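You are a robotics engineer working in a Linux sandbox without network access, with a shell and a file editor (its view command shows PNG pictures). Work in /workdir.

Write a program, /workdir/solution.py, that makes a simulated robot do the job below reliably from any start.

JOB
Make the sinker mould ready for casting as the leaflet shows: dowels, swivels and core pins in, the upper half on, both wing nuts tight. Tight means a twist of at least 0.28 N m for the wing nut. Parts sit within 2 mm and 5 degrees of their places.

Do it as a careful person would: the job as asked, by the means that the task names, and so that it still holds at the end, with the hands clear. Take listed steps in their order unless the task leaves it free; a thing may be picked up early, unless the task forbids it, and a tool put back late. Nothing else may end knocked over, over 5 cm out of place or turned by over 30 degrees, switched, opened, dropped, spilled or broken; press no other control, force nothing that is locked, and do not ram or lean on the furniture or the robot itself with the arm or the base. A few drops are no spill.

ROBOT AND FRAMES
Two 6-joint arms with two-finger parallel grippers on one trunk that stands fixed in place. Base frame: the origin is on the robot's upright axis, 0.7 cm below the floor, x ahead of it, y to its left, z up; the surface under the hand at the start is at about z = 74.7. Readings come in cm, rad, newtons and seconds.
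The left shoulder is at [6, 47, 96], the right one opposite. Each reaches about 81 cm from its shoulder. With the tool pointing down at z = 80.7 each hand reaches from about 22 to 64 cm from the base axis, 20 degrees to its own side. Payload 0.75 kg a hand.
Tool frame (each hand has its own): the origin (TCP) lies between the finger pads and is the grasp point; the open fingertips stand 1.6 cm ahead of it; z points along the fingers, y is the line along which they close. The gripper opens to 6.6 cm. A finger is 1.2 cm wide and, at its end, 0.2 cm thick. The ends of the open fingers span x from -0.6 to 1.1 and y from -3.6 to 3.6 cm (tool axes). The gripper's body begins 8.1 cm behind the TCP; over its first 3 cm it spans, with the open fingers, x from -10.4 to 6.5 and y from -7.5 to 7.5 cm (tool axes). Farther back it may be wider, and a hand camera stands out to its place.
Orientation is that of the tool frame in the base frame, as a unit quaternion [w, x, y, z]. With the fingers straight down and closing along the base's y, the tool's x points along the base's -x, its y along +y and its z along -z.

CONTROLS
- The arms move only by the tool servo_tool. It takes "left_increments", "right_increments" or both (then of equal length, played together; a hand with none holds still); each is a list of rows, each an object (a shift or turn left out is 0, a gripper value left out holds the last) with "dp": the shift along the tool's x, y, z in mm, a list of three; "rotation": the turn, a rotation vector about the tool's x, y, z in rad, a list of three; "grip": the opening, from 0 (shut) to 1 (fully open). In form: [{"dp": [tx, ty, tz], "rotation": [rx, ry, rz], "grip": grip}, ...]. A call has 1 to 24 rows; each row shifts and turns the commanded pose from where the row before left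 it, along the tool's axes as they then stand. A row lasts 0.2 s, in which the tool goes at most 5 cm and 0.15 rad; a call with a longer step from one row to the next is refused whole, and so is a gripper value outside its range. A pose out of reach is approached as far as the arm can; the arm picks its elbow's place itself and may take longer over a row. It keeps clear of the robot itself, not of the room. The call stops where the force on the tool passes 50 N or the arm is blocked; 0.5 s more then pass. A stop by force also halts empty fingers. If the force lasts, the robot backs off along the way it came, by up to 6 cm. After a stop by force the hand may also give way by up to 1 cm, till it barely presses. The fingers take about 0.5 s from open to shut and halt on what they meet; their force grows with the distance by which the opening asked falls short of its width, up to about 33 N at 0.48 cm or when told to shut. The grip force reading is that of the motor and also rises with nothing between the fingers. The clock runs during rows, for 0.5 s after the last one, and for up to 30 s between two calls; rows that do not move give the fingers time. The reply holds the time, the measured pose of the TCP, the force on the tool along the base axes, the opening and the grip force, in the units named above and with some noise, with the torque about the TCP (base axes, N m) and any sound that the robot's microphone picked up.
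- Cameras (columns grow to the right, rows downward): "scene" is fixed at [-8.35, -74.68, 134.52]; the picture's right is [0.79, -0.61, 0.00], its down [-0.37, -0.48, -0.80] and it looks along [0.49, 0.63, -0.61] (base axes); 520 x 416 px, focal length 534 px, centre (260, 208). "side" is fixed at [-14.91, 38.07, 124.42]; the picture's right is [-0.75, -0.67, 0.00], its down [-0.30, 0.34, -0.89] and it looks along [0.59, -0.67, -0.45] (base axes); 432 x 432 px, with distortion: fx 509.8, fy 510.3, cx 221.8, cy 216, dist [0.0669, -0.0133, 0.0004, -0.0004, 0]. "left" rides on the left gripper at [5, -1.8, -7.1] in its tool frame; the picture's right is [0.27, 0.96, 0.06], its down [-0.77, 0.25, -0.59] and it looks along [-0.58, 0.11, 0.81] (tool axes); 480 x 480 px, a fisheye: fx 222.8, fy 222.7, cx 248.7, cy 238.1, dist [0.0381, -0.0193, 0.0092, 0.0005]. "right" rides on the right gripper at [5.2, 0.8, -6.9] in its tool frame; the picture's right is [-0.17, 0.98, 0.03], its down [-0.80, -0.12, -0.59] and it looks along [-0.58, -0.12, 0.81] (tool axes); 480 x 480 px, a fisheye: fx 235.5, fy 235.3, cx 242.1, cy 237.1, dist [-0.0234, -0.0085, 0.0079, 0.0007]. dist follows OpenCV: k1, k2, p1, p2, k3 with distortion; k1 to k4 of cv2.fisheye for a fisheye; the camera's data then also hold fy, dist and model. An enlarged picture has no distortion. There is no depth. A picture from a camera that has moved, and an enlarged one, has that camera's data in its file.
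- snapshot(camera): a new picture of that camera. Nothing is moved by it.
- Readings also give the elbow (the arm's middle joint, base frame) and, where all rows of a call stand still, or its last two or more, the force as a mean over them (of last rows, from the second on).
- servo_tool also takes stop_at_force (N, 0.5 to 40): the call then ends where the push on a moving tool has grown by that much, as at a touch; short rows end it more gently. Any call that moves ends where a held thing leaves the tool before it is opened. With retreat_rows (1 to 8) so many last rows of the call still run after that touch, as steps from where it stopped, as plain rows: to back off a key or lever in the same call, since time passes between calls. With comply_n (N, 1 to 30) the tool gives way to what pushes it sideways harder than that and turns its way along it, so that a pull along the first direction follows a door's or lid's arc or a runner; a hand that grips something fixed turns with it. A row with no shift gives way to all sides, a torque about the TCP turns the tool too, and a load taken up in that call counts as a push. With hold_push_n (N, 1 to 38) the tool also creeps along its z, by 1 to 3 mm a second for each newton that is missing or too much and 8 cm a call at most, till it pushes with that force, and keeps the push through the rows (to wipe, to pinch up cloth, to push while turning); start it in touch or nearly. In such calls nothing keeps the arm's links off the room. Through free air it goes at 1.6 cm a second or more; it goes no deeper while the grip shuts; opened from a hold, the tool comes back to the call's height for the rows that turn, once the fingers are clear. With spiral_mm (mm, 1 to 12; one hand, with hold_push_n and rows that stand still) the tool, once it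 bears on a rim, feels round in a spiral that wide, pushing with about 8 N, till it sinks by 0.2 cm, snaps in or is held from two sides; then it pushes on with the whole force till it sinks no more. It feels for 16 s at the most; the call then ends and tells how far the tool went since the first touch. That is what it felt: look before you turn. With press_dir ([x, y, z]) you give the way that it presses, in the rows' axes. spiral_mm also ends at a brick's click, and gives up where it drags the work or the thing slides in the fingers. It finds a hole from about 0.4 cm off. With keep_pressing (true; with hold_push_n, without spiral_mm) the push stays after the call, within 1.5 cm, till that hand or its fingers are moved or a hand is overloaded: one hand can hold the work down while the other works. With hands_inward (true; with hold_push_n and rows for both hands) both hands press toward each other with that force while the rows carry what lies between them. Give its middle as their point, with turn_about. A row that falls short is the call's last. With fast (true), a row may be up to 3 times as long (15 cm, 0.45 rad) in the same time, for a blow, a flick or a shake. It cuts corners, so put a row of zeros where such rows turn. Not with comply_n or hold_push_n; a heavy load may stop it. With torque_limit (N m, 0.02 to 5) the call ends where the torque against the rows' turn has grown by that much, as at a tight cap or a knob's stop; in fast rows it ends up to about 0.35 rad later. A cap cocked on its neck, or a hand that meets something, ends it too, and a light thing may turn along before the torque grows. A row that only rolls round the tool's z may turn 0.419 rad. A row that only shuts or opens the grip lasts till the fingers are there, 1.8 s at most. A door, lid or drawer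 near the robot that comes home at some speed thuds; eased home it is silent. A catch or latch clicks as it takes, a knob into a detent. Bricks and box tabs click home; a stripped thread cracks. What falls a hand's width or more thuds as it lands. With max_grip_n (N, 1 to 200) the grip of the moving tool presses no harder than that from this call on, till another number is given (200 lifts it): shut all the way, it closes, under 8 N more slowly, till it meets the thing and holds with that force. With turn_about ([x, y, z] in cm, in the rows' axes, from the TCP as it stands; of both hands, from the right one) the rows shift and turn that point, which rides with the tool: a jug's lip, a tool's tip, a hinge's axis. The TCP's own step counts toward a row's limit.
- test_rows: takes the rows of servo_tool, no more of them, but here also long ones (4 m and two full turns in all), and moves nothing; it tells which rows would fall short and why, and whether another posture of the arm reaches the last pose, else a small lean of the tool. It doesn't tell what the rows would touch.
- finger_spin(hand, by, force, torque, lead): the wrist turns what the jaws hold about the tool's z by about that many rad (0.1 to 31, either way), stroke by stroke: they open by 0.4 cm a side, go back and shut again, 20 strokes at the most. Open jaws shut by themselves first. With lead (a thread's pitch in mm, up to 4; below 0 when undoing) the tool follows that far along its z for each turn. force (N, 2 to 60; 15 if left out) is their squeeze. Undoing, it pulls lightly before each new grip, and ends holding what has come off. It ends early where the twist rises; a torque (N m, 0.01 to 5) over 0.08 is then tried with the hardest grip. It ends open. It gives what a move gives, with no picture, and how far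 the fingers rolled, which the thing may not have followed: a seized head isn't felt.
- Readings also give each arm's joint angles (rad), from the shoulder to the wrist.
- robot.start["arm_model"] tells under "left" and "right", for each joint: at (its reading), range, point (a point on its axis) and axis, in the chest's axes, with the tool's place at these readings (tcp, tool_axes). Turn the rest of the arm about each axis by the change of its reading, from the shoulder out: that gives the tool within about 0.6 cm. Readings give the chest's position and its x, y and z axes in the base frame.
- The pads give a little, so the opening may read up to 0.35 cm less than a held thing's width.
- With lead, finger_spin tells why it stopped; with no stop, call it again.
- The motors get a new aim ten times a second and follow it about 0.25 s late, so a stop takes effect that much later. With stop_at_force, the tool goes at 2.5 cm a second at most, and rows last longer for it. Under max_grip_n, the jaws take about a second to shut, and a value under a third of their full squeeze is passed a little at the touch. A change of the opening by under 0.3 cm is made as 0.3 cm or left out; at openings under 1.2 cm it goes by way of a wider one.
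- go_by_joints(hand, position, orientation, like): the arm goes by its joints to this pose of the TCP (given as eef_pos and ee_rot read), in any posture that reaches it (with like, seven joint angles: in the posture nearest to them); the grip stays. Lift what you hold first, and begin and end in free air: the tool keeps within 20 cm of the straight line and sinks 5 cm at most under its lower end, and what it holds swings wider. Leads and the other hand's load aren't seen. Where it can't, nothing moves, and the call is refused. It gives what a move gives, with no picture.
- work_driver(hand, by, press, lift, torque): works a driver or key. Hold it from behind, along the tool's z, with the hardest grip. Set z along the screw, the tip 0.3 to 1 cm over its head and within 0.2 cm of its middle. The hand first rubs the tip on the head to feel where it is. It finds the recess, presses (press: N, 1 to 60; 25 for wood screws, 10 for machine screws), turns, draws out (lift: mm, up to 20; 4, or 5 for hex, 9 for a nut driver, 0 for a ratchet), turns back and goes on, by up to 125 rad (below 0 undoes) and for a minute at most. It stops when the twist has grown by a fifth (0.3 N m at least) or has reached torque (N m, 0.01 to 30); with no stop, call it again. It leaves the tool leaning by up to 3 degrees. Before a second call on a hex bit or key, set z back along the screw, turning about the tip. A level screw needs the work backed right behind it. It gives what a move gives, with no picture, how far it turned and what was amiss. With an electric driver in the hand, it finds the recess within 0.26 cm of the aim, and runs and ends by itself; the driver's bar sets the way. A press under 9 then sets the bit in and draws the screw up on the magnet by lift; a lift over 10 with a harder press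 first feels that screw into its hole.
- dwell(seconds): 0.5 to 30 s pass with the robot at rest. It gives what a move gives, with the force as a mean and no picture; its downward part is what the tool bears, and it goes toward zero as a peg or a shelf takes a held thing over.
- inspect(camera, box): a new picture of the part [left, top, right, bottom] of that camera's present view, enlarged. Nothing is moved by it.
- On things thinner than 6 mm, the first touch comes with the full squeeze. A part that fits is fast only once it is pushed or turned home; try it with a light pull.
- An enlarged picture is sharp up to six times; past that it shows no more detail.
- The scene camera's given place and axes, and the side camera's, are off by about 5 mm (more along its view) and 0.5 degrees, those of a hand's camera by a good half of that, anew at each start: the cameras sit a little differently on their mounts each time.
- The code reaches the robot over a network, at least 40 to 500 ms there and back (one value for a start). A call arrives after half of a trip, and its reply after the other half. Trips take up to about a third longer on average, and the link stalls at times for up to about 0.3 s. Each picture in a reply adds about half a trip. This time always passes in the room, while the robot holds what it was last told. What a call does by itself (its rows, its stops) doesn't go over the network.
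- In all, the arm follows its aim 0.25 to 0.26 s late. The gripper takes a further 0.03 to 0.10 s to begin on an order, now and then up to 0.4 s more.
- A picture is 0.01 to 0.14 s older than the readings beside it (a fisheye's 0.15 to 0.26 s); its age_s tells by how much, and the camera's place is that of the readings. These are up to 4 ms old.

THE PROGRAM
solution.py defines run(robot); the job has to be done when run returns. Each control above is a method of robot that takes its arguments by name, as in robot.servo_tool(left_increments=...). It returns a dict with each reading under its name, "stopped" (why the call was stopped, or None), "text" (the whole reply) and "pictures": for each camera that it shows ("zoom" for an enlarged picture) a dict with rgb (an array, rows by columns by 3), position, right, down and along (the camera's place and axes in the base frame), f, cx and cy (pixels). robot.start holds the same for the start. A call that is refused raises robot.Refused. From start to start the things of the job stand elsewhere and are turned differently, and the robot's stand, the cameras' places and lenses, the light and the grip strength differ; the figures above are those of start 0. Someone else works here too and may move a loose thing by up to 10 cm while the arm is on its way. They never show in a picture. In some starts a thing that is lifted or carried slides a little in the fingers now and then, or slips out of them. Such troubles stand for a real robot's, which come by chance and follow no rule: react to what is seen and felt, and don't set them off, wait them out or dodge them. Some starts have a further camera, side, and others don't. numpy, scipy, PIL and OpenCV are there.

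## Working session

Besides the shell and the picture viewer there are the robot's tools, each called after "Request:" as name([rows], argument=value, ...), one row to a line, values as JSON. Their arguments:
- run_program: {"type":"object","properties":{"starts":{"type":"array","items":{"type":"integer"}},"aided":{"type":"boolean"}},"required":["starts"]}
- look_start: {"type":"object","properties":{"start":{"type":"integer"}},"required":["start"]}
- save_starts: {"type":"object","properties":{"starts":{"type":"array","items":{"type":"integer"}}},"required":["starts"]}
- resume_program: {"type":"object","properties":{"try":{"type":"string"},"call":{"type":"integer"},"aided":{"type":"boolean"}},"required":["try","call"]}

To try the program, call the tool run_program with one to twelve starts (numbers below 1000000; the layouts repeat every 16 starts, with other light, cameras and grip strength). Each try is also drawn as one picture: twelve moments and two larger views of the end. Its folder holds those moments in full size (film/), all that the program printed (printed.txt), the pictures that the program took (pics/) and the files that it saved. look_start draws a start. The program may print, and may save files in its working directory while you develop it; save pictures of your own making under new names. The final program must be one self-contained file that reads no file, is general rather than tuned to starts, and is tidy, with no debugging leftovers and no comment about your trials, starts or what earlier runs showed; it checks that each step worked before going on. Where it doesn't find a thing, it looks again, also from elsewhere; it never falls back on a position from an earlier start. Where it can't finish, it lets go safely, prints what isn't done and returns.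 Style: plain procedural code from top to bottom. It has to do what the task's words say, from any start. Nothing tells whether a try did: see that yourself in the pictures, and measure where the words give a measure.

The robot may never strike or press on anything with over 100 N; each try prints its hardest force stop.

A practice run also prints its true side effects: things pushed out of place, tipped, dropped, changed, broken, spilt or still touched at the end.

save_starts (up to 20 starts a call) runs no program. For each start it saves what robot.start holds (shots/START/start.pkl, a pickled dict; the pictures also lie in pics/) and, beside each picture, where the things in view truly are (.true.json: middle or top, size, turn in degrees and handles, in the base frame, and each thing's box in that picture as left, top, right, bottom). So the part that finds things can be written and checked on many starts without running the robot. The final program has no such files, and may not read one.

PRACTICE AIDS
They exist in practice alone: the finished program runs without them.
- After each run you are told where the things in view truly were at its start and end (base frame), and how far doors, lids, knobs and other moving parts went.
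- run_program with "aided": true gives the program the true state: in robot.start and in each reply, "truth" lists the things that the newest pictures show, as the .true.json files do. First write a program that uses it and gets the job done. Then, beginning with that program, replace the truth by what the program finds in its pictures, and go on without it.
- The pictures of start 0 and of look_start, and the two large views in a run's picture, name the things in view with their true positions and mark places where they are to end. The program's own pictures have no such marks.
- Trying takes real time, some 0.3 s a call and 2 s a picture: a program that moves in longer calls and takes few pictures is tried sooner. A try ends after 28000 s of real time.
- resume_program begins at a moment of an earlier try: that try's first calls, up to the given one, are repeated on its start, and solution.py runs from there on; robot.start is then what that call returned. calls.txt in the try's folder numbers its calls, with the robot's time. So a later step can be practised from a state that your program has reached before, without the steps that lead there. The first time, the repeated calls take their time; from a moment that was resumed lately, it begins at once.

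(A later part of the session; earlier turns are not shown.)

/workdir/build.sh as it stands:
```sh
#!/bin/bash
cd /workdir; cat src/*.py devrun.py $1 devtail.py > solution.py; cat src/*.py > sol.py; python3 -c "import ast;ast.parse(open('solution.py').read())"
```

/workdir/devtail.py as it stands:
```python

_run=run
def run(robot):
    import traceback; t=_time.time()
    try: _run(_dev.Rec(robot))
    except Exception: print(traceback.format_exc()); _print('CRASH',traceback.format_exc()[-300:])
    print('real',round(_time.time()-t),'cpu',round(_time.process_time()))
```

```bash
cd /workdir && cat src/c_see.py src/d_shapes.py src/e_room.py
```

```text
# ---------------------------------------------------------------- pictures

def look(arm, points, margin=0.):
    """An enlarged picture of the hand camera that holds these points."""
    local = apply(inv(tool_now(arm) @ arm.mount @ arm.mount_error), points)
    lens = arm.lens
    angle = np.minimum(np.arctan2(norm(local[:, :2], axis=1), local[:, 2]), 1.05)
    radius = lens['f'] * angle * np.polyval(np.r_[lens['dist'][3::-1], 1], angle ** 2)
    spots = unit(local[:, :2]) * radius[:, None] + [lens['cx'], lens['cy']]
    middle, half = (spots.max(0) + spots.min(0)) / 2, np.maximum(np.ptp(spots, axis=0) / 2 + margin, 30)
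    box = np.clip([middle - half, middle + half], 0, lens['rgb'].shape[1::-1])
    picture = world.robot.inspect(camera=arm.hand, box=box.round().astype(int).ravel().tolist())['pictures']['zoom']
    view = make_view(picture, correction(arm) @ camera_pose(picture) @ arm.mount_error)
    for side in (-1, 1):
        cover(view, apply(tool_now(arm), finger(gap_now(arm), side, [-.04, 4.5])))
        cover(view, apply(tool_now(arm), finger(gap_now(arm), side, [4.5, 6.5])))
    return view


def make_view(picture, pose):
    return SimpleNamespace(rgb=picture['rgb'], tones={0: 16 * np.sqrt(picture['rgb'].astype(np.float32) + 4)},
                           pose=pose, read=camera_pose(picture), focal=picture['f'],
                           centre=np.array([picture['cx'], picture['cy']]) - .5,
                           free=np.pad(np.ones(np.subtract(picture['rgb'].shape[:2], 6), np.uint8), 3))


def pixels(view, points):
    local = apply(inv(view.pose), points)
    return local[..., :2] / np.maximum(local[..., 2:], .1) * view.focal + view.centre


def cover(view, solid):
    """Leave out of a picture what this convex body hides."""
    hull = cv2.convexHull(np.clip(pixels(view, solid), -2e4, 2e4).round().astype(np.int32))
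    cv2.fillConvexPoly(view.free, hull, 0)
    cv2.polylines(view.free, [hull], True, 0, 3 + int(view.focal / 100))


def in_view(view, spots):
    spots = np.clip(spots + .5, 0, np.subtract(view.free.shape[::-1], 1)).astype(int)
    return view.free[spots[..., 1], spots[..., 0]] > 0


def tones(view, blur):
    if blur not in view.tones:
        view.tones[blur] = cv2.GaussianBlur(view.tones[0], (0, 0), blur)
    return view.tones[blur]


def sample(image, spots):
    spots = spots.astype(np.float32)
    return cv2.remap(image, spots[..., 0], spots[..., 1], cv2.INTER_LINEAR, borderMode=cv2.BORDER_REPLICATE)


def trace(view, outline, pose):
    """A shape's visible edges: their points, pixels, normals in the picture and signs."""
    edge = outline(apply(inv(pose), view.pose[:3, 3]) / world.size)
    points = edge[:, :3] * world.size
    spots = pixels(view, apply(pose, points))
    along = unit(pixels(view, apply(pose, points + .01 * edge[:, 3:6])) - spots)
    return points, spots, along[:, ::-1] * [1, -1], edge[:, 6]


def nearest_edges(view, spots, normals, signs, reach):
    """Distance along each normal to the likeliest edge in the picture, and that edge's contrast."""
    step = max(1, round(reach / 10))
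    ticks = np.arange(-int(reach / step) - 2, int(reach / step) + 3) * step
    strip = sample(tones(view, .7 * step), spots[:, None] + normals[:, None] * ticks[:, None])
    change = (strip[:, 2:] - strip[:, :-2]) / 2
    contrast = np.sqrt((change ** 2).mean(2)) * (signs[:, None] * change.mean(2) >= 0)
    before, here, after = contrast[:, :-2], contrast[:, 1:-1], contrast[:, 2:]
    peak = (here >= before) & (here > after)
    places = ticks[2:-2] + peak * step * .5 * (before - after) / np.minimum(before - 2 * here + after, -1e-6)
    best = np.arange(len(spots)), np.argmax(peak * here / (here + 8) * np.exp(-(places / reach) ** 2), 1)
    return places[best], (here * peak)[best] * in_view(view, spots)


def fit(views, outline, guess, spread, reaches=(12, 8, 5, 3, 3), axes=np.eye(4)):
    """Lay a shape's edges onto those in the pictures.  `spread` says how far off the guess may be, along and about
    the axes.  Gives the pose, and the share of its edges that were found."""
    root = np.kron(np.eye(2), axes[:3, :3].T @ guess[:3, :3]) / np.array(spread)[:, None]
    pose, prior = guess, root.T @ root
    for reach in reaches:
        found = []
        for view in views:
            points, spots, normals, signs = trace(view, outline, pose)
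            distance, contrast = nearest_edges(view, spots, normals, signs, reach)
            found.append((view, points, normals, spots + normals * distance[:, None], contrast))
        for width in np.array([.6, .4, .25]) * reach:
            away = inv(guess) @ pose
            matrix, pull, hits = prior.copy(), -prior @ np.r_[away[:3, 3], rotvec(away)], []
            for view, points, normals, goals, contrast in found:
                seen = inv(view.pose) @ pose
                local = apply(seen, points)
                miss = ((goals - pixels(view, apply(pose, points))) * normals).sum(1)
                depth = np.maximum(local[:, 2:], .1)
                slope = np.c_[normals, -(normals * local[:, :2] / depth).sum(1)] * view.focal / depth @ seen[:3, :3]
                slope = np.c_[slope, np.cross(points, slope)]
                weight = contrast ** 2 / (contrast ** 2 + 16) / (1 + (miss / width) ** 2) ** 2 / (.6 * reach) ** 2
                matrix += slope.T @ (slope * weight[:, None])
                pull += slope.T @ (weight * miss)
                hits += list(((abs(miss) < .55 * reach) & (contrast > 2.5))[in_view(view, goals)])
            change = np.linalg.solve(matrix, pull)
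            pose = pose @ frame(change[:3], change[3:])
    return pose, np.sum(hits) / max(len(hits), 12)


def top_view(view, centre, half, cell):
    """The picture as it falls on the level plane through `centre`: its tones, and where they are valid."""
    ticks = np.arange(-half, half + 1) * cell
    spots = pixels(view, grid(ticks, ticks, [0]).reshape(len(ticks), len(ticks), 3) + centre)
    grain = norm(pixels(view, centre + [cell, 0, 0]) - pixels(view, centre))
    return sample(tones(view, max(.7, round(.4 * grain))), spots), in_view(view, spots)


def edge_field(image, valid):
    """Edge directions as complex numbers of twice the angle, near 1 in size wherever an edge is clear."""
    slope = (cv2.Sobel(image, cv2.CV_32F, 0, 1) + 1j * cv2.Sobel(image, cv2.CV_32F, 1, 0)) / 8
    field = (slope ** 2).mean(2)
    field *= valid / (abs(field) + 16)
    return cv2.GaussianBlur(field.real, (0, 0), .8) + 1j * cv2.GaussianBlur(field.imag, (0, 0), .8)


def cast(view, points, height):
    """Where the lines of sight through these points meet a level plane."""
    eye = view.pose[:3, 3]
    return eye + (points - eye) * (height - eye[2]) / (points[..., 2:] - eye[2])


def search(view, outline, poses, radius, cell):
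    """Slide a shape over a level plane, from each of the poses (which share their place).  Best matches first."""
    centre, shapes = poses[0][:3, 3], []
    for pose in poses:
        edge = outline(apply(inv(pose), view.pose[:3, 3]) / world.size)[::2]
        flat = cast(view, apply(pose, edge[:, :3] * world.size), centre[2])
        along = unit(cast(view, apply(pose, edge[:, :3] * world.size + .01 * edge[:, 3:6]), centre[2]) - flat)
        shapes.append((np.round((flat - centre) / cell).astype(int).clip(-150, 150),
                       -((along[:, 0] - 1j * along[:, 1]) ** 2).astype(np.complex64)))
    span, extent = round(radius / cell), max(abs(cells).max() for cells, _ in shapes) + 2
    field = edge_field(*top_view(view, centre, span + extent, cell))
    windows = np.lib.stride_tricks.sliding_window_view(field, (2 * span + 1, 2 * span + 1))
    matches = []
    for pose, (cells, wanted) in zip(poses, shapes):
        scores = np.tensordot(wanted, windows[cells[:, 0] + extent, cells[:, 1] + extent], 1).real / len(cells)
        shift = (np.array(np.unravel_index(scores.argmax(), scores.shape)) - span) * cell
        nearer = (view.pose[2, 3] - pose[2, 3]) / (view.pose[2, 3] - centre[2])
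        matches.append((scores.max(), frame([*shift * nearer, 0]) @ pose))
    return sorted(matches, key=lambda match: -match[0])


def spot(view, outline, poses, radius, cell, spread, tries=3):
    """Search for a shape and fit the best matches.  Gives the best pose and the share of its edges that were found."""
    best = poses[0], 0.
    for score, pose in search(view, outline, poses, radius, cell)[:tries]:
        if score > .2:
            pose, share = fit([view], outline, fit([view], outline, pose, spread, (10, 8, 6))[0], spread, (5, 3, 2, 2))
            share *= min(1, in_view(view, trace(view, outline, pose)[1]).mean() / .6)
            best = max(best, (pose, share), key=lambda found: found[1])
    return best


# ---------------------------------------------------------------- shapes
# An outline gives the edges that show from the point `eye`, one row each: point, direction and a sign, which is 1
# where the left side is the lighter one, -1 where it is the darker one and 0 where that is open.

def line(start, end, count, sign=0):
    start, end = np.array(start, float), np.array(end, float)
    parts = (np.arange(count)[:, None] + .5) / count
    return np.c_[start + (end - start) * parts, np.tile(unit(end - start), (count, 1)), np.full(count, sign)]


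def arc(centre, wide, deep, count, sign=0, start=0., end=2 * np.pi):
    angle = start + (end - start) * (np.arange(count) + .5) / count
    cos, sin, none = np.cos(angle), np.sin(angle), np.zeros(count)
    return np.c_[np.c_[wide * cos, deep * sin, none] + centre, -wide * sin, deep * cos, none, none + sign]


def flanks(eye, start, end, radius, count, sign=0):
    """The two sides of a round rod; the sign is that of its inside."""
    start, end = np.array(start, float), np.array(end, float)
    axis = unit(end - start)
    toward = eye - start - axis * ((eye - start) @ axis)
    near = min(1., radius / (norm(toward) + 1e-9))
    front, side = unit(toward) * radius * near, np.cross(axis, unit(toward)) * radius * np.sqrt(1 - near ** 2)
    return np.r_[line(start + front + side, end + front + side, count, sign),
                 line(end + front - side, start + front - side, count, sign)]


def behind(eye, edge, low, high):
    """Which edge points a box hides."""
    way = eye - edge[:, :3] + 1e-9
    first, second = (np.array(low) + .02 - edge[:, :3]) / way, (np.array(high) - .02 - edge[:, :3]) / way
    return np.maximum(np.minimum(first, second).max(1), 0) < np.minimum(np.maximum(first, second).min(1), 1)


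def mould_outline(eye):
    edge = [line([9.7, 2.81, 0], [-9.7, 2.81, 0], 40), line([-11.4, -5.8, PLATE], [11.4, -5.8, PLATE], 24)]
    for x in (-5.8, 0, 5.8):
        edge += [arc([x, .1, 0], 1.195, 1.195, 26, -1, -1.07, 4.21), line([x + .487, -2.7, 0], [x + .487, -1.1, 0], 6, -1),
                 line([x - .487, -1.1, 0], [x - .487, -2.7, 0], 6, -1)]
    for end in (-1, 1):
        edge += [line([9.8 * end, -2.7, 0], [9.8 * end, 2.7, 0], 14), arc([7.3 * end, 1.9, 0], .405, .405, 16, -1),
                 line([11.59 * end, -5.6, PLATE], [11.59 * end, 3.1, PLATE], 10),
                 flanks(eye, [8.5 * end, 0, .3], [8.5 * end, 0, 3], .4, 6), arc([8.5 * end, 0, STUD_TOP], .3, .3, 8)]
        edge += [line([a * end, -2.81, 0], [b * end, -2.81, 0], 6) for a, b in ((.6, 2.55), (3.25, 5.2), (6.4, 9.7))]
        edge += [arc([10.7 * end, y, -2.15], .335, .335, 10, 1) for y in (-4.8, 2.2)]
        for side in (-1, 1):
            x = 2.9 * end
            edge += [arc([x, .2, 0], 1, 1.59, 14, -1, 1.57 * side + .3, 1.57 * side + 2.84),
                     line([x + .232 * side, -2.1 - .6 * side, 0], [x + .232 * side, -2.1 + .6 * side, 0], 5, -1),
                     line([x + .232 * side, 2.2 - .3 * side, 0], [x + .232 * side, 2.2 + .3 * side, 0], 3, -1),
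                     line([x + .485 * side, -5.3, -.74], [x + .485 * side, -3.9, -.74], 4),
                     line([x - .4, -4.61 + .79 * side, -.74], [x + .4, -4.61 + .79 * side, -.74], 2)]
    edge = np.vstack(edge)
    return edge[~behind(eye, edge, [-9.95, -2.95, PLATE], [9.95, 2.95, 0])]


LEAFLET = apply(spin(0, 1.1), grid([-21, 21], [0, 29.7], [0]))


def leaflet_outline(eye):
    foot, top, other_foot, other_top = LEAFLET / world.size
    return np.r_[line(foot, other_foot, 80), line(foot, .7 * foot + .3 * top, 16),
                 line(other_foot, .7 * other_foot + .3 * other_top, 16)]


def turned(axis, *profile):
    """Corner points of a round body, from pairs of a place along the axis and the radius there."""
    rings = [arc([0, 0, place], radius, radius, 40)[:, :3] for place, radius in profile]
    return np.roll(np.vstack(rings), axis - 2, axis=1)


def silhouette(eye, solids, spacing, sign=0):
    """The outer edge of several convex bodies."""
    across = unit(np.cross(eye, [.01, .02, 1]))
    plane = np.array([across, np.cross(unit(eye), across)]).T
    loops, edges = [], []
    for solid in solids:
        flat = solid @ plane / (1 - solid @ eye / (eye @ eye))[:, None]
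        order = cv2.convexHull(flat.astype(np.float32), returnPoints=False).ravel()
        loops.append(np.c_[solid, flat][np.r_[order, order[0]]])
    for loop in loops:
        sides = np.diff(loop, axis=0)
        lengths = np.r_[0, np.cumsum(norm(sides[:, 3:], axis=1))]
        marks = np.interp(np.arange(spacing / 2, lengths[-1], spacing), lengths, np.arange(len(loop)) * .9999)
        points = loop[marks.astype(int)] + sides[marks.astype(int)] * (marks % 1)[:, None]
        shown = np.ones(len(marks), bool)
        for other in loops:
            if other is not loop:
                normals = unit(np.diff(other[:, [4, 3]], axis=0) * [1, -1])
                shown &= (points[:, 3:] @ normals.T - (other[1:, 3:] * normals).sum(1)).max(1) > .03
        edges.append(np.c_[points[:, :3], unit(sides[marks.astype(int), :3]), np.full(len(marks), sign)][shown])
    return np.vstack(edges)


DOWEL = [turned(2, (-1.5, .28), (-1.3, .39), (1.3, .39), (1.5, .28))]
BARREL = [turned(1, (-.8, .25), (-.52, .41), (0, .435), (.52, .41), (.8, .25))]
PIN = [turned(1, (-1.5, .55), (-1.33, .7), (1.33, .7), (1.5, .55)), turned(1, (1.5, .15), (6.8, .15))]
WING = np.array([[x, y, z] for x, z in ((.7, .35), (1.39, .72), (1.88, 1.42), (1.81, 1.9), (1.41, 2), (1, 1.6), (.62, .95))
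                 for y in (-.17, .17)])
NUT = [turned(2, (0, .85), (1, .675)), WING, WING * [-1, 1, 1]]


def dowel_outline(eye):
    return silhouette(eye, DOWEL, .1)


def seated_dowel_outline(eye):
    return silhouette(eye, [turned(2, (1.3, .39), (1.5, .28))], .06)


def swivel_outline(eye):
    rings = np.vstack([arc([0, 1.56 * end, 0], .528, .528, 22, 0, .5 - 1.57 * end, 5.78 - 1.57 * end) for end in (-1, 1)])
    wire = np.pad(.107 * unit(np.cross(rings[:, 3:6], eye - rings[:, :3])), ((0, 0), (0, 4)))
    return np.r_[rings + wire, rings - wire, silhouette(eye, BARREL, .15)]


def pin_outline(eye):
    return silhouette(eye, PIN, .17)


def nut_outline(eye):
    top = [arc([0, 0, 1], radius, radius, 24) for radius in (.4, .675) if unit(eye)[2] > .2]
    return np.vstack([silhouette(eye, NUT, .15)] + top)


def lid_outline(eye):
    edge = [silhouette(eye, [grid([-9.8, 9.8], [-2.8, 2.8], [LID])], .45),
            silhouette(eye, [grid([-6.5, 6.5], [-2.53, -1.37], [LID])], .6)]
    edge += [arc([x, .2, LID], .75, .75, 14) for x in (-5.8, -2.9, 0, 2.9, 5.8)]
    for end in (-1, 1):
        edge += [arc([8.5 * end, 0, LID], .44, .44, 16, -1), arc([7.3 * end, 1.9, LID], .41, .41, 16, -1)]
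    return np.vstack(edge)


def closed_outline(eye):
    studs = [edge for x in (-8.5, 8.5) for edge in (flanks(eye, [x, 0, LID], [x, 0, 3], .4, 6), arc([x, 0, STUD_TOP], .3, .3, 16))]
    return np.vstack([lid_outline(eye)] + studs)


# ---------------------------------------------------------------- keeping clear of things

def box(pose, low, high):
    return inv(pose @ frame(np.add(low, high) / 2)), np.subtract(high, low) / 2


def distances(points, boxes):
    """How far each point is outside the nearest box."""
    nearest = np.full(points.shape[:-1], 99.)
    for inward, half in boxes:
        beyond = abs(apply(inward, points)) - half
        nearest = np.minimum(nearest, norm(np.maximum(beyond, 0), axis=-1) + np.minimum(beyond.max(-1), 0))
    return nearest


def swept(poses, points):
    return np.einsum('nij,pj->npi', poses[:, :3, :3], points) + poses[:, None, :3, 3]


def finger(opening, side, depths, across=2):
    """Points on a finger, in tool axes, at these distances from its tip; it tapers toward the tip."""
    depth, wide, thick = grid(depths, np.linspace(0, 1, 2 * across - 1), np.linspace(0, 1, across)).T
    return np.c_[-.17 - .46 * depth + wide * (1.04 + .66 * depth),
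                 side * (opening / 2 + thick * np.minimum(.15 + .47 * depth, 3)), TIP - depth]


BODY = np.r_[grid([-10.4, -4.5, 2.5], np.linspace(-7.5, 7.5, 9), [-7.7]), grid([4.5, 6.5], np.linspace(-3, 3, 5), [-7.8]),
             grid([-10.4, 6.5], [-7.5, 7.5], [-11.1]), grid([-4, 4], [-4, 4], [-16, -23])]


def hand(opening, depths=(0, 3, 6), across=2):
    return np.r_[BODY, finger(opening, 1, depths, across), finger(opening, -1, depths, across)]


def walls(arm):
    return [box(arm.base, [-50, -80, 0], [14, 80, 90])] + world.leaflet


def headroom(arm, joints):
    """How far the hand and its load stay from all that is on the bench, for each set of joint angles."""
    points = swept(tool_at(arm, joints), np.r_[hand(JAW), arm.load])
    return np.minimum(points[..., 2] - STUD_TOP - .5, distances(points, walls(arm))).min(1)


def travel(arm, goal, rest=0):
    """Go to these joint angles on an arc that is just high enough."""
    parts = np.linspace(0, 1, 17)[:, None]
    straight = joints_now(arm) + parts * (goal - joints_now(arm))
    ends = np.minimum(headroom(arm, straight[[0, -1]]), 3) - .3
    needed = np.minimum(ends[0] + 12 * parts, ends[1] + 12 * (1 - parts)).clip(max=3).ravel()
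    bows = grid([0], [0, -.1, -.2, -.35, -.55, -.8], [0, -.25, .25, -.5, .5], [0], [0, -.4, .4], [0])
    best = -np.inf, straight
    for bow in sorted(bows, key=norm):
        way = straight + np.sin(np.pi * parts) * bow
        room = (headroom(arm, way) - needed).min()
        if leeway(way).min() >= min(0, leeway(straight).min()) and room > best[0]:
            best = room, way
        if best[0] >= 0:
            break
    arm.aim, arm.lead = arm.aim - arm.lead, np.zeros(6)
    return follow(arm, best[1][1:], rest=rest)
```

```bash
cd /workdir && cat src/f_calib.py src/g_kinds.py src/h_hands.py; cat show.py dv.py
```

```text
# ---------------------------------------------------------------- finding the mould and calibrating the arms on it

MOULD_CORNERS = np.r_[grid([-11.6, 11.6], [-5.8, 3.2], [PLATE]), grid([-9.8, 9.8], [-2.8, 2.8], [0])]
SIGHT = unit(np.array([-.12, 0, 1]))                    # a line of sight that the fingers leave free, in tool axes


def viewpoints(arm, target, distances):
    """Joint readings from which the hand camera sees the target, and how slanted each view is."""
    choices = grid(np.radians(np.arange(0, 61, 10)), np.radians(np.arange(0, 360, 20)),
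                   np.radians(np.arange(0, 360, 30)), distances)
    slant, bearing, roll, distance = choices.T
    poses = (frame(target) @ spin(2, bearing) @ spin(1, slant) @ frame(distance[:, None] * UP) @ spin(2, roll - bearing)
             @ spin(1, np.pi - np.arcsin(SIGHT[0])) @ frame(-arm.mount[:3, 3]))
    joints = solve(arm, poses)
    good = (leeway(joints) > .05) & ((poses[:, 1, 3] < 3) | bool(world.leaflet))
    good[good] = headroom(arm, joints[good]) > 2.5
    return joints[good], slant[good]


def go_look(arm, target, distance, slanted=0.):
    """Bring the hand camera to about this distance from the target, by as small a move as may be."""
    joints, slant = viewpoints(arm, target, [distance])
    if not len(joints):
        return False
    travel(arm, joints[np.argmin(abs(slant - slanted) + .15 * norm(joints - joints_now(arm), axis=1))], 1)
    return True


def park(arm):
    travel(arm, np.array([0, -.3, 2.1, 0, 1.2, 0]))


def spot_mould(view, turns, radius):
    """Pose of the lower half in a picture, searched round the origin; None if it does not show."""
    poses = [frame(-view.pose[:3, 3] * farther) @ spin(2, turn)
             for farther in (0, -.05, .05, -.1, .1) for turn in np.radians(turns)]
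    pose, share = spot(view, mould_outline, poses, radius, .25, [3, 3, 3, .2, .2, .2], 5)
    return pose if share > .72 else None


def find_mould():
    """Look over the bench until the lower half shows, and make it the working frame."""
    between = np.mean([tool_now(arm)[1, 3] for arm in world.arms])
    for ahead, aside in ((48, 0), (48, -18), (48, 18), (36, 0), (58, 0), (48, -36), (48, 36)):
        target = frame([ahead, between + aside, 77], [0, 0, -np.pi / 2])
        for arm in world.arms:
            arm.base = inv(target)
        arm, other = sorted(world.arms, key=lambda arm: norm(arm.shoulder - target[:3, 3]))
        park(other)
        if go_look(arm, np.zeros(3), 36):
            view = look(arm, grid([-24, 24], [-15, 15], [0]))
            pose = spot_mould(view, np.arange(-40, 41, 4), 16)
            if pose is not None:
                world.base = inv(target @ frame(pose[:3, 3], UP * yaw_of(pose)))
                for arm in world.arms:
                    arm.base = world.base
                return
    raise Trouble('the lower half is nowhere to be seen')


def set_errors(values):
    """Take on these errors of the parts' size and of each arm, given in units of how large they tend to be."""
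    world.errors, world.size = values, 1 + .06 * values[0]
    for arm, own in zip(world.arms, values[1:].reshape(2, 18)):
        arm.zero = own[:6] * [.02, .012, .012, .05, .03, .05]
        arm.mount_error = frame(own[6:9] * .3, own[9:12] * .006)
        arm.base = frame(own[12:15] * 3, own[15:] * [.006, .006, .1]) @ world.base


def fit_errors():
    """Find the errors that best explain all sightings of the lower half."""
    def misfit(values):
        set_errors(values)
        parts = [values]
        for arm in world.arms:
            if arm.sightings:
                joints, mounts, seen = (np.array(column) for column in zip(*arm.sightings))
                seen[:, :3, 3] *= world.size
                poses = tool_at(arm, joints) @ mounts @ arm.mount_error @ seen
                miss = np.c_[poses[:, :3, 3] / .04, rotvec(poses) / .003]
                parts.append((miss / (1 + (miss ** 2).sum(1, keepdims=True) / 25) ** .25).ravel())
        return np.concatenate(parts)
    set_errors(least_squares(misfit, world.errors, method='lm', max_nfev=500, ftol=1e-4).x)


def add_sighting(arm, view, pose):
    seen = inv(view.pose) @ pose
    seen[:3, 3] /= world.size
    arm.sightings.append((joints_now(arm), inv(forward(arm, joints_now(arm))) @ view.read, seen))
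    fit_errors()


def calibrate(arm):
    """Look at the lower half from postures that differ as much as they can."""
    visited = [joints_now(arm)]
    while len(arm.sightings) < 11:
        if len(visited) > 22:
            raise Trouble(f'the {arm.hand} hand camera does not make out the lower half')
        known = len(arm.sightings) > 2
        joints, slant = viewpoints(arm, np.array([0, -1, 0]), [17, 23, 30, 38] if known else [30, 38])
        novelty = norm((joints[:, None] - visited) * [3, 2, 1.5, 1.5, 1.5, .6], axis=2).min(1)
        visited.append(joints[np.argmax(np.minimum(novelty, 9 if known else .8) - slant ** 2
                                        - .1 * norm(joints - visited[-1], axis=1))])
        travel(arm, visited[-1], 2)
        view = look(arm, MOULD_CORNERS * world.size, 6 if known else 25)
        pose = spot_mould(view, [0] if known else np.arange(-9, 10, 3), 3 if known else 8)
        if pose is not None:
            print('sight', arm.hand, offset(np.eye(4), pose).round(3), round(world.size, 4))  #DEV
            add_sighting(arm, view, pose)


def begin(robot):
    world.__dict__.clear()
    world.__dict__.update(robot=robot, reply=robot.start, size=1., errors=np.zeros(37), leaflet=[],
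                          arms=[make_arm(robot.start, hand) for hand in ('left', 'right')])


# ---------------------------------------------------------------- the parts, their seats and the ways to hold them

TILTS = np.radians(np.arange(-48, 49, 6))


def grips(width, opening, low, high, cost=0., places=((0, 0),), yaws=(0,), lying=np.eye(4)):
    """Ways to pinch a part from above at these places, with the tool turned by these yaws and tilted about its
    closing line.  The fingertips reach down to `low`, and the part of the pads under `high` is centred on the place."""
    pad, found = finger(0, 0, np.linspace(0, 2, 21), 6), []
    for tilt in TILTS:
        points = apply(spin(1, np.pi + tilt), pad)
        lift = low * world.size - points[:, 2].min()
        tool = frame([-points[points[:, 2] + lift < high * world.size, 0].mean(), 0, lift]) @ spin(1, np.pi + tilt)
        found += [(lying @ frame([x * world.size, y * world.size, 0], UP * np.radians(yaw)) @ tool,
                   width * world.size, min(opening * world.size, JAW), cost + tilt ** 2) for x, y in places for yaw in yaws]
    return found


def make_kind(name, outline, solids, holds, turns, rests, seats, drop=0., lean=.1, cell=.08):
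    """`turns` map the part onto itself and `rests` are the ways it lies on a level top.  The hand has to fit with the
    part `drop` above its seat, and its closing line may slope by `lean`."""
    def sized(pose):
        return frame(pose[:3, 3] * world.size, rotvec(pose))
    poses, widths, openings, costs = map(np.array, zip(*holds))
    return SimpleNamespace(name=name, outline=outline, solids=[solid * world.size for solid in solids], grips=poses,
                           widths=widths, openings=openings, costs=costs, turns=turns, drop=drop * world.size, lean=lean,
                           cell=cell, rests=[sized(rest) for rest in rests], seats=[sized(frame(seat)) for seat in seats])


def make_kinds():
    same, half, steps = np.eye(4), spin(2, np.pi), spin(2, np.radians(np.arange(0, 360, 15)))
    world.dowel = make_kind(
        'dowel', dowel_outline, DOWEL,
        grips(.78, 1.8, .3, 1.3) + grips(.78, 1.8, -.28, .1, 1, [(.8, 0)], lying=spin(1, -np.pi / 2)),
        np.r_[steps, spin(0, np.pi) @ steps], [frame(UP * 1.5), raised(spin(1, np.pi / 2), .39)],
        [[-7.3, 1.9, 0], [7.3, 1.9, 0]], drop=.5)
    world.swivel = make_kind(
        'swivel', swivel_outline, BARREL + [grid([-.63, .63], [-2.2, 2.2], [-.1, .1])],
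        grips(.87, 1.9, -.33, .1, yaws=[90]) + grips(4.39, 5.3, -.33, .1, .3)
        + grips(1.27, 2, -.33, .1, 2, [(0, 1.56)], [55, 72, 90, 108, 125]),
        np.array([same, half, spin(0, np.pi), spin(1, np.pi)]), [frame(UP * .435)],
        [[x, -1.91, 0] for x in (0, -5.8, 5.8)], drop=.38)
    world.pin = make_kind(
        'core pin', pin_outline, PIN,
        grips(1.4, 2.4, -.5, .1, yaws=[-90, 90]) + grips(1.4, 2, -.22, .1, .6, [(0, 0), (0, -1), (0, 1)], [-90, 90])
        + grips(.3, .8, -.35, .1, 3, [(0, 2.8)], [-90, 90]),
        spin(1, np.radians([0, -7, 7, -14, 14, -20, 20])), [frame(UP * .7)], [[x, -4.39, 0] for x in (-2.9, 2.9)], lean=.36)
    world.lid = make_kind(
        'upper half', lid_outline, [grid([-9.8, 9.8], [-2.8, 2.8], [0, LID])],
        [hold for x in (0, -1, 1, -2, 2) for hold in grips(5.6, 8, .45, LID, .8 * abs(x), [(x, 0)], [0, 180])],
        same[None], [same], [[0, 0, 0]], cell=.2)
    world.nut = make_kind(
        'wing nut', nut_outline, NUT,
        grips(1.65, 2.6, .15, .6) + grips(1.47, 2.2, .62, .9, .8) + grips(3.76, 4.7, 1, 1.9, .3)
        + grips(1.65, 3.3, .15, .6, 2, yaws=[-40, -22, 22, 40]) + grips(.34, 1.3, 1.1, 1.8, 2.5, [(1.4, 0)], [0, 180])
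        + grips(.34, 1.8, 1.2, 1.8, 3, [(1.4, 0)], [-40, -22, 22, 40, 140, 158, 202, 220]),
        np.array([same, half]), [same], [[x, 0, STUD_TOP] for x in (-8.5, 8.5)])
    world.kinds = [world.dowel, world.swivel, world.pin, world.lid, world.nut]


def obstacles(arm, but=None):
    """Boxes round the bench, the lower half and all parts but one."""
    fixed = [([-99, -99, -9], [99, 99, BENCH]), ([-11.6, -5.8, -9], [11.6, 3.2, PLATE]), ([-9.8, -2.8, -9], [9.8, 2.8, 0])]
    for end in (-1, 1):
        fixed += [([2.9 * end - .49, -5.4, -9], [2.9 * end + .49, -3.8, -.74]),
                  ([8.5 * end - .38, -.38, -9], [8.5 * end + .38, .38, STUD_TOP])]
    return (walls(arm) + [box(np.eye(4), *np.multiply(ends, world.size)) for ends in fixed]
            + [box(part.pose, solid.min(0), solid.max(0)) for part in world.parts if part is not but
               for solid in part.kind.solids])


def effort(arm, part, poses, openings):
    """How awkward each tool pose at this part is; infinite where it is out of reach or the hand does not fit."""
    costs, good = np.full(len(poses), np.inf), (poses[:, 2, 2] < -.4) & (abs(poses[:, 2, 1]) < part.kind.lean)
    if good.any():
        good[good] = np.minimum(leeway(solve(arm, poses[good])), leeway(solve(arm, raised(poses[good], 4)))) > 0
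    if good.any():
        poses, boxes = poses[good], obstacles(arm, part)
        joints, body = solve(arm, raised(poses, 2)), distances(swept(poses, BODY), boxes).min(1)
        fingers = np.hstack([swept(poses @ frame(np.outer(np.minimum(openings[good], JAW), [0, side / 2, 0])),
                                   finger(0, side, (0, .5, 1, 1.5, 2.1, 2.8, 3.6, 4.5, 6), 3)) for side in (-1, 1)])
        near = [other for other in boxes if distances(poses[0, :3, 3], [other]) < 7]
        costs[good] = (4 * np.maximum(1.05 - joints[:, 2], 0) ** 2 + .3 * np.maximum(abs(joints[:, 5]) - 2.3, 0)
                       + 2 * np.maximum(.6 - distances(fingers + .7 * UP, near).min(1), 0) ** 2 + np.maximum(1 - body, 0)
                       + np.where(np.minimum(distances(fingers, near).min(1), body - .2) > -.04, 0, np.inf))
    return costs


def stations(arm, part, poses, holds, openings):
    """For each hold, the effort and the tool pose of the easiest way to have the part at one of these poses."""
    tools = (np.array(poses)[:, None] @ part.kind.turns).reshape(-1, 1, 4, 4) @ holds
    costs = effort(arm, part, tools.reshape(-1, 4, 4), np.tile(openings, len(tools))).reshape(tools.shape[:2])
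    return costs.min(0), tools[costs.argmin(0), np.arange(len(holds))]


def seat_poses(kind, seat):
    yaws = np.radians(np.arange(0, 180, 15)) if kind is world.nut else np.zeros(1)
    return raised(seat, kind.drop) @ spin(2, yaws)


def free_poses(part):
    """Poses on free spots of the bench, where a part can be put down to be taken anew."""
    kind = part.kind
    others = [box(np.eye(4), [-12.5, -6.5, -9], [12.5, 99, 9]), *walls(world.arms[0])]
    others += [box(other.pose, solid.min(0), solid.max(0)) for other in world.parts if other is not part
               for solid in other.kind.solids]
    poses = []
    for wanted in apply(world.base, [[30, 0, 0], [36, 22, 0], [36, -22, 0]]):
        spots = grid(np.arange(-9, 10, 3), np.arange(-9, 10, 3), [0])
        spots = spots[np.argsort(norm(spots, axis=1))] + [*wanted[:2], BENCH * world.size]
        for yaw in np.radians([0] if kind is world.dowel else np.arange(0, 360, 30)):
            for pose in frame(spots) @ spin(2, yaw) @ kind.rests[0]:
                points = np.vstack(kind.solids)
                points = apply(pose, grid(*np.linspace(points.min(0), points.max(0), 9).T[:2], [0]))
                if min(distances(points, others).min(), norm(points[:, None, :2] - world.clutter, axis=2).min()) > 2.5:
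                    poses.append(pose)
                    break
    return poses


def table(part, groups, openings):
    """Efforts and tool poses by group of poses, arm and grip."""
    rows = [[stations(arm, part, poses, part.kind.grips, openings) for arm in world.arms] for poses in groups]
    return (np.array([[cell[column] for cell in row] for row in rows]) for column in (0, 1))


def plan(part, seat):
    """The first leg of the easiest way to the seat, which may lead over free spots where the part is taken anew."""
    kind = part.kind
    (taking,), (starts,) = table(part, [[part.pose]], kind.openings)
    ahead, ends = table(part, [seat_poses(kind, seat)], kind.widths + .5)
    if 1.6 < (taking + kind.costs + ahead).min() and taking.min() < np.inf:
        spots, tools = table(part, [[pose] for pose in free_poses(part) or [part.pose]], kind.openings)
        final, ends = ahead, np.r_[ends, tools]
        for _ in range(2):
            onward = (spots + kind.costs + ahead.min(0)).min((1, 2))
            ahead = np.r_[final, spots + 1.2 + onward[:, None, None]]
    totals = taking + kind.costs + ahead
    end, side, grip = np.unravel_index(totals.argmin(), totals.shape)
    return SimpleNamespace(cost=totals.min(), part=part, arm=world.arms[side], hold=kind.grips[grip], width=kind.widths[grip],
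                           opening=kind.openings[grip],                           start=starts[side, grip], end=ends[end, side, grip], final=end == 0)


# ---------------------------------------------------------------- taking a part and bringing it somewhere

def corners(kind, pose, margin=0.):
    points = np.vstack(kind.solids)
    return apply(pose, points + margin * unit(points - points.mean(0)))


def turned_in_place(pose, degrees):
    return np.array([nudged(pose, np.r_[0, 0, 0, UP * angle]) for angle in np.radians(degrees)])


def backed(tool, distance):
    """The tool pose drawn back upward, in the plane of its pads."""
    return frame(unit(UP - tool[:3, 1] * tool[2, 1]) * distance) @ tool


def still_there(arm, part, radius):
    """Look at a part where it should lie, and note its exact pose."""
    kind, view = part.kind, look(arm, corners(part.kind, part.pose, radius))
    round_ = kind is world.dowel and abs(part.pose[2, 2]) > .7
    pose, share = spot(view, kind.outline, turned_in_place(part.pose, [0] if round_ else [0, -5, 5]), radius, kind.cell,
                       [1, 1, .1, .01, .01, .01 if round_ else .2])
    print(' seen', part.kind.name, offset(part.pose, pose), round(share, 2))  #DEV
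    if share > .55:
        part.pose = pose
    return share > .55


def lift(arm, height):
    goal = backed(tool_now(arm), height)
    for _ in range(3):
        if tool_now(arm)[2, 3] < goal[2, 3] - .3 * height:
            glide(arm, goal, rest=1)


def pick(leg):
    """Take a part.  Gives its pose in the tool's frame."""
    arm, part, relation = leg.arm, leg.part, inv(leg.part.pose) @ leg.start
    arm.opening = JAW
    travel(arm, solve(arm, backed(leg.start, 5)), 1)
    if not still_there(arm, part, 1.5):
        raise Trouble(f'the {part.kind.name} is not where it was')
    glide(arm, backed(part.pose @ relation, 2.4), rest=1)
    if not still_there(arm, part, .6):
        raise Trouble(f'the {part.kind.name} is not where it was')
    tool = part.pose @ relation
    set_jaws(arm, leg.opening)
    settle(arm, backed(tool, 2.2), .15, .5, .03, .03)
    glide(arm, backed(tool, .1), 1)
    settle(arm, tool, .09, .08, tries=8)
    error = inv(tool) @ tool_now(arm)
    set_jaws(arm, 0)
    print(' gripped', gap_now(arm), round(leg.width, 2), error[:3, 3], offset(tool, tool_now(arm)))  #DEV
    focus = inv(leg.hold @ frame(error[:3, 3] * [1, 0, 1], rotvec(error) * [0, 1, 0]))
    arm.load = corners(part.kind, focus)
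    lift(arm, 4)
    return focus


def in_hand(arm, kind, focus):
    """Look how the part sits in the fingers."""
    tool = tool_now(arm)
    view = look(arm, corners(kind, tool @ focus, .5))
    pose, share = fit([view], kind.outline, tool @ focus, [.15, .05, .1, .1, .15, .1], (16, 12, 8, 5, 3, 3), tool)
    print(' held', offset(focus, inv(tool) @ pose), round(share, 2), gap_now(arm), bearing(arm))  #DEV
    return inv(tool) @ pose


def mould_here(arm, kind, focus):
    """Where the mould shows from the arm's present posture."""
    view = look(arm, MOULD_CORNERS[4:] * world.size)
    for solid in kind.solids:
        cover(view, apply(tool_now(arm) @ focus, solid))
    outline = closed_outline if kind is world.nut else mould_outline
    pose, share = fit([view], outline, np.eye(4), [.15, .15, .1, .005, .005, .005], (8, 5, 3, 2, 2))
    print(' mould', offset(np.eye(4), pose), round(share, 2))  #DEV
    return pose if share > .5 else np.eye(4)


def let_go(arm, wider):
    set_jaws(arm, gap_now(arm) + wider)
    arm.load, arm.tare = np.zeros((0, 3)), 0.
    lift(arm, 3.5)


"""show.py run [from [to]] : montage of looks with fitted outlines"""
from dv import *
def show(run,lo=0,hi=9999,cols=5,size=400,only=None):
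    L=dev.load(run); fits={}
    for e in L:
        if e[1]=='note' and 'fit' in e[2]: fits.setdefault(e[2]['fit'],[]).append(e[2])
    ims=[]
    for x in views(run):
        if lo<=x.n<=hi and (not only or x.by in only):
            v=V(x); f=sorted(fits.get(x.n,[]),key=lambda f:-f['share'])[:2]
            ims.append(draw(v,[(getattr(sol,g['outline']),g['pose']) for g in f if g['share']>0],text=f"{x.n} {x.hand[0]} {x.by} "+' '.join('%.2f'%g['share'] for g in f)))
    mont(ims[:20],'tmp/a.png',cols,size)
if __name__=='__main__':
    a=sys.argv; show(glob.glob('runs/'+a[1])[0],*map(int,a[2:6]),only=a[6:])
"""offline helpers"""
import dev,cv2,numpy as np,sol,glob,pickle,sys
from sol import *
from mont import mont
np.set_printoptions(precision=3,suppress=True,linewidth=200)
def views(run):
    L=dev.load(run); pic={e[0]:e[3]['pictures']['zoom'] for e in L if e[1]=='inspect' and 'zoom' in e[3]['pictures']}; out=[]
    for e in L:
        if e[1]=='note' and 'view' in e[2]:
            out.append(SimpleNamespace(n=e[0],pic=pic[e[0]],**e[2]))
    return out
def V(x):
    world.size=x.size; return make_view(x.pic,x.pose)
def rect(v,P,hx,hy,k,step=.5):
    xs=np.arange(-hx*k,hx*k)/k; ys=-np.arange(-hy*k,hy*k)/k
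    X,Y=np.meshgrid(xs,ys); im=sample(v.rgb,pixels(v,apply(P,np.stack([X,Y,0*X],-1)*world.size)))[:,:,::-1].copy()
    im=(255*(im/255.)**.7).astype(np.uint8); o=im.copy()
    for g in np.arange(-12,12.01,step):
        c=(255,255,0) if abs(g-round(g))<.01 else (255,128,128)
        cv2.line(o,(int(round((g+hx)*k)),0),(int(round((g+hx)*k)),9999),c,1); cv2.line(o,(0,int(round((hy-g)*k))),(9999,int(round((hy-g)*k))),c,1)
    im=cv2.addWeighted(im,.65,o,.35,0); cv2.circle(im,(int(hx*k),int(hy*k)),3,(0,0,255),-1); return im
def draw(v,items,k=1,text=None,gamma=.8):
    im=cv2.resize((255*(v.rgb[:,:,::-1]/255.)**gamma).astype(np.uint8),None,fx=k,fy=k,interpolation=cv2.INTER_CUBIC)
    for outline,P in items:
        for s in trace(v,outline,P)[1]:
            if abs(s).max()<5000: cv2.circle(im,tuple(int(x) for x in np.round(((s+.5)*k-.5)*4)),4,(0,255,0),-1,cv2.LINE_AA,2)
    if text: cv2.putText(im,text,(4,16),0,.55,(0,0,0),3); cv2.putText(im,text,(4,16),0,.55,(0,255,255),1)
    return im
import json
def load_ck(i,name='sur',pat='01[56]'):
    r=glob.glob(f'runs/{pat}_start{i}')[0]; world.__dict__.clear(); world.__dict__.update(pickle.load(open(glob.glob(r+f'/ck_*_{name}.pkl')[0],'rb'))); return r
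def truth(i):
    seen={}
    for f in glob.glob(f'/workdir/shots/{i}/pics/*.true.json')+glob.glob(f'/workdir/shots/{i+16}/pics/*.true.json'):
        for t in json.load(open(f))['things']:
            if not any(k[0]==t['name'] and norm(np.subtract(k[1],t['centre'])[:2])<2.5 for k in seen): seen[t['name'],tuple(t['centre'])]=t
    A,B=[inv(a.base) for a in world.arms]; W=frame((A[:3,3]+B[:3,3])/2,UP*(yaw_of(A)+yaw_of(B))/2); out=[]
    for t in seen.values():
        P=inv(W)@frame(t['centre'],UP*np.radians(t['yaw'])); P[2,3]=BENCH*world.size; out.append((t['name'],P))
    return out
```

```bash
cd /workdir && rm -f runs/018_start0/ck_*.pkl; ls runs/*/ck_* | wc -l; find runs -name 'ck_*' -size 0; ./build.sh x4.py; cat dev.py
```

```text
34
"""Development helpers: recording proxy."""
import pickle, time, numpy as np, cv2
class Rec:
    def __init__(s, robot, fn='log.pkl'):
        s._r=robot; s.start=robot.start; s.Refused=robot.Refused; s._f=open(fn,'wb'); s.n=0
        s._dump('start',{},robot.start,0)
    def _dump(s,name,kw,r,dt):
        r=dict(r); r['pictures']={c:{k:v for k,v in p.items() if k!='rgb'} for c,p in r.get('pictures',{}).items()}
        pickle.dump((s.n,name,kw,r,dt),s._f); s._f.flush()
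    def note(s,**kw): pickle.dump((s.n,'note',kw,{},0),s._f); s._f.flush()
    def __getattr__(s,name):
        f=getattr(s._r,name)
        def g(**kw):
            t=time.time(); s.n+=1
            try: r=f(**kw)
            except s.Refused as e:
                s._dump(name,kw,{'refused':str(e)},time.time()-t); raise
            s._dump(name,kw,r,time.time()-t)
            for p in r.get('pictures',{}).values(): p['n']=s.n
            return r
        return g

import glob, os
class Lazy(dict):
    def __missing__(s,k):
        if k=='rgb': return cv2.imread(s['file'])[:,:,::-1].copy()
        raise KeyError(k)
def load(run):
    if not os.path.isdir(str(run)): run=glob.glob('/workdir/runs/%03d_*'%int(run))[0]
    out=[]; f=open(run+'/log.pkl','rb')
    files=sorted((int(os.path.basename(x).split('_')[0]),os.path.basename(x)[:-4].split('_')[1],x) for x in glob.glob(run+'/pics/*.png'))
    by={}
    for n,c,x in files: by.setdefault(c,[]).append(x)
    while True:
        try: e=pickle.load(f)
        except Exception: break
        for c,p in list(e[3].get('pictures',{}).items()):
            p=Lazy(p); p['file']=by[c].pop(0) if by.get(c) else None; p['n']=e[0]; e[3]['pictures'][c]=p
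        out.append(e)
    return out
```

Request:
resume_program(try="015_start0", call=81)

```text
start 0: the program ran to its end; ended at 480 s after 248 calls; force stops 0; side effects: none; picture: runs/020_start0/film.png
truly, at the start (base frame, cm): upper mould half middle [39.0, 8.0, 75.5], turned 17.0 degrees; black dowel pin middle [32.4, -3.9, 76.1], turned -64.0 degrees; black dowel pin middle [45.1, -43.2, 76.1], turned -10.0 degrees; brass swivel middle [32.4, -8.0, 75.1], turned 121.0 degrees; brass swivel middle [39.0, 2.5, 75.1], turned -68.0 degrees; brass swivel middle [44.6, -25.8, 75.1], turned 66.0 degrees; red core pin middle [40.9, -30.7, 75.3], turned -97.0 degrees; red core pin middle [33.3, -47.1, 75.3], turned 170.0 degrees; wing nut middle [33.0, -12.7, 75.6], turned 6.0 degrees; wing nut middle [36.2, -41.1, 75.6], turned 156.0 degrees; dowel block middle [47.8, -33.5, 75.3], turned -137.0 degrees; red hook tin middle [36.9, -66.7, 75.5], turned -58.0 degrees; leaflet middle [68.4, -22.9, 87.9], turned -88.0 degrees
truly, at the end (base frame, cm): upper mould half middle [35.6, 3.9, 75.5], turned 0.0 degrees; black dowel pin middle [48.0, -5.8, 77.4], turned -77.0 degrees; black dowel pin middle [47.3, -19.5, 77.5], turned 12.0 degrees; brass swivel middle [44.1, -12.4, 77.3], turned 87.0 degrees; brass swivel middle [44.5, -7.0, 77.3], turned -91.0 degrees; brass swivel middle [43.9, -17.8, 77.3], turned 87.0 degrees; red core pin middle [44.4, -9.7, 77.3], turned -93.0 degrees; red core pin middle [44.1, -15.1, 77.3], turned -93.0 degrees; wing nut middle [33.0, -12.7, 75.6], turned 6.0 degrees; wing nut middle [36.2, -41.1, 75.6], turned 156.0 degrees; dowel block middle [47.8, -33.5, 75.3], turned -137.0 degrees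; leaflet middle [68.4, -22.9, 87.9], turned -88.0 degrees; silver thumb nut middle [42.3, 46.3, 75.6], turned -74.0 degrees; silver thumb nut middle [48.7, 45.4, 75.6], turned -74.0 degrees; washer rest middle [51.9, 60.5, 75.3], turned -93.0 degrees; boat reel frame middle [49.8, 77.9, 79.3], turned -93.0 degrees
```

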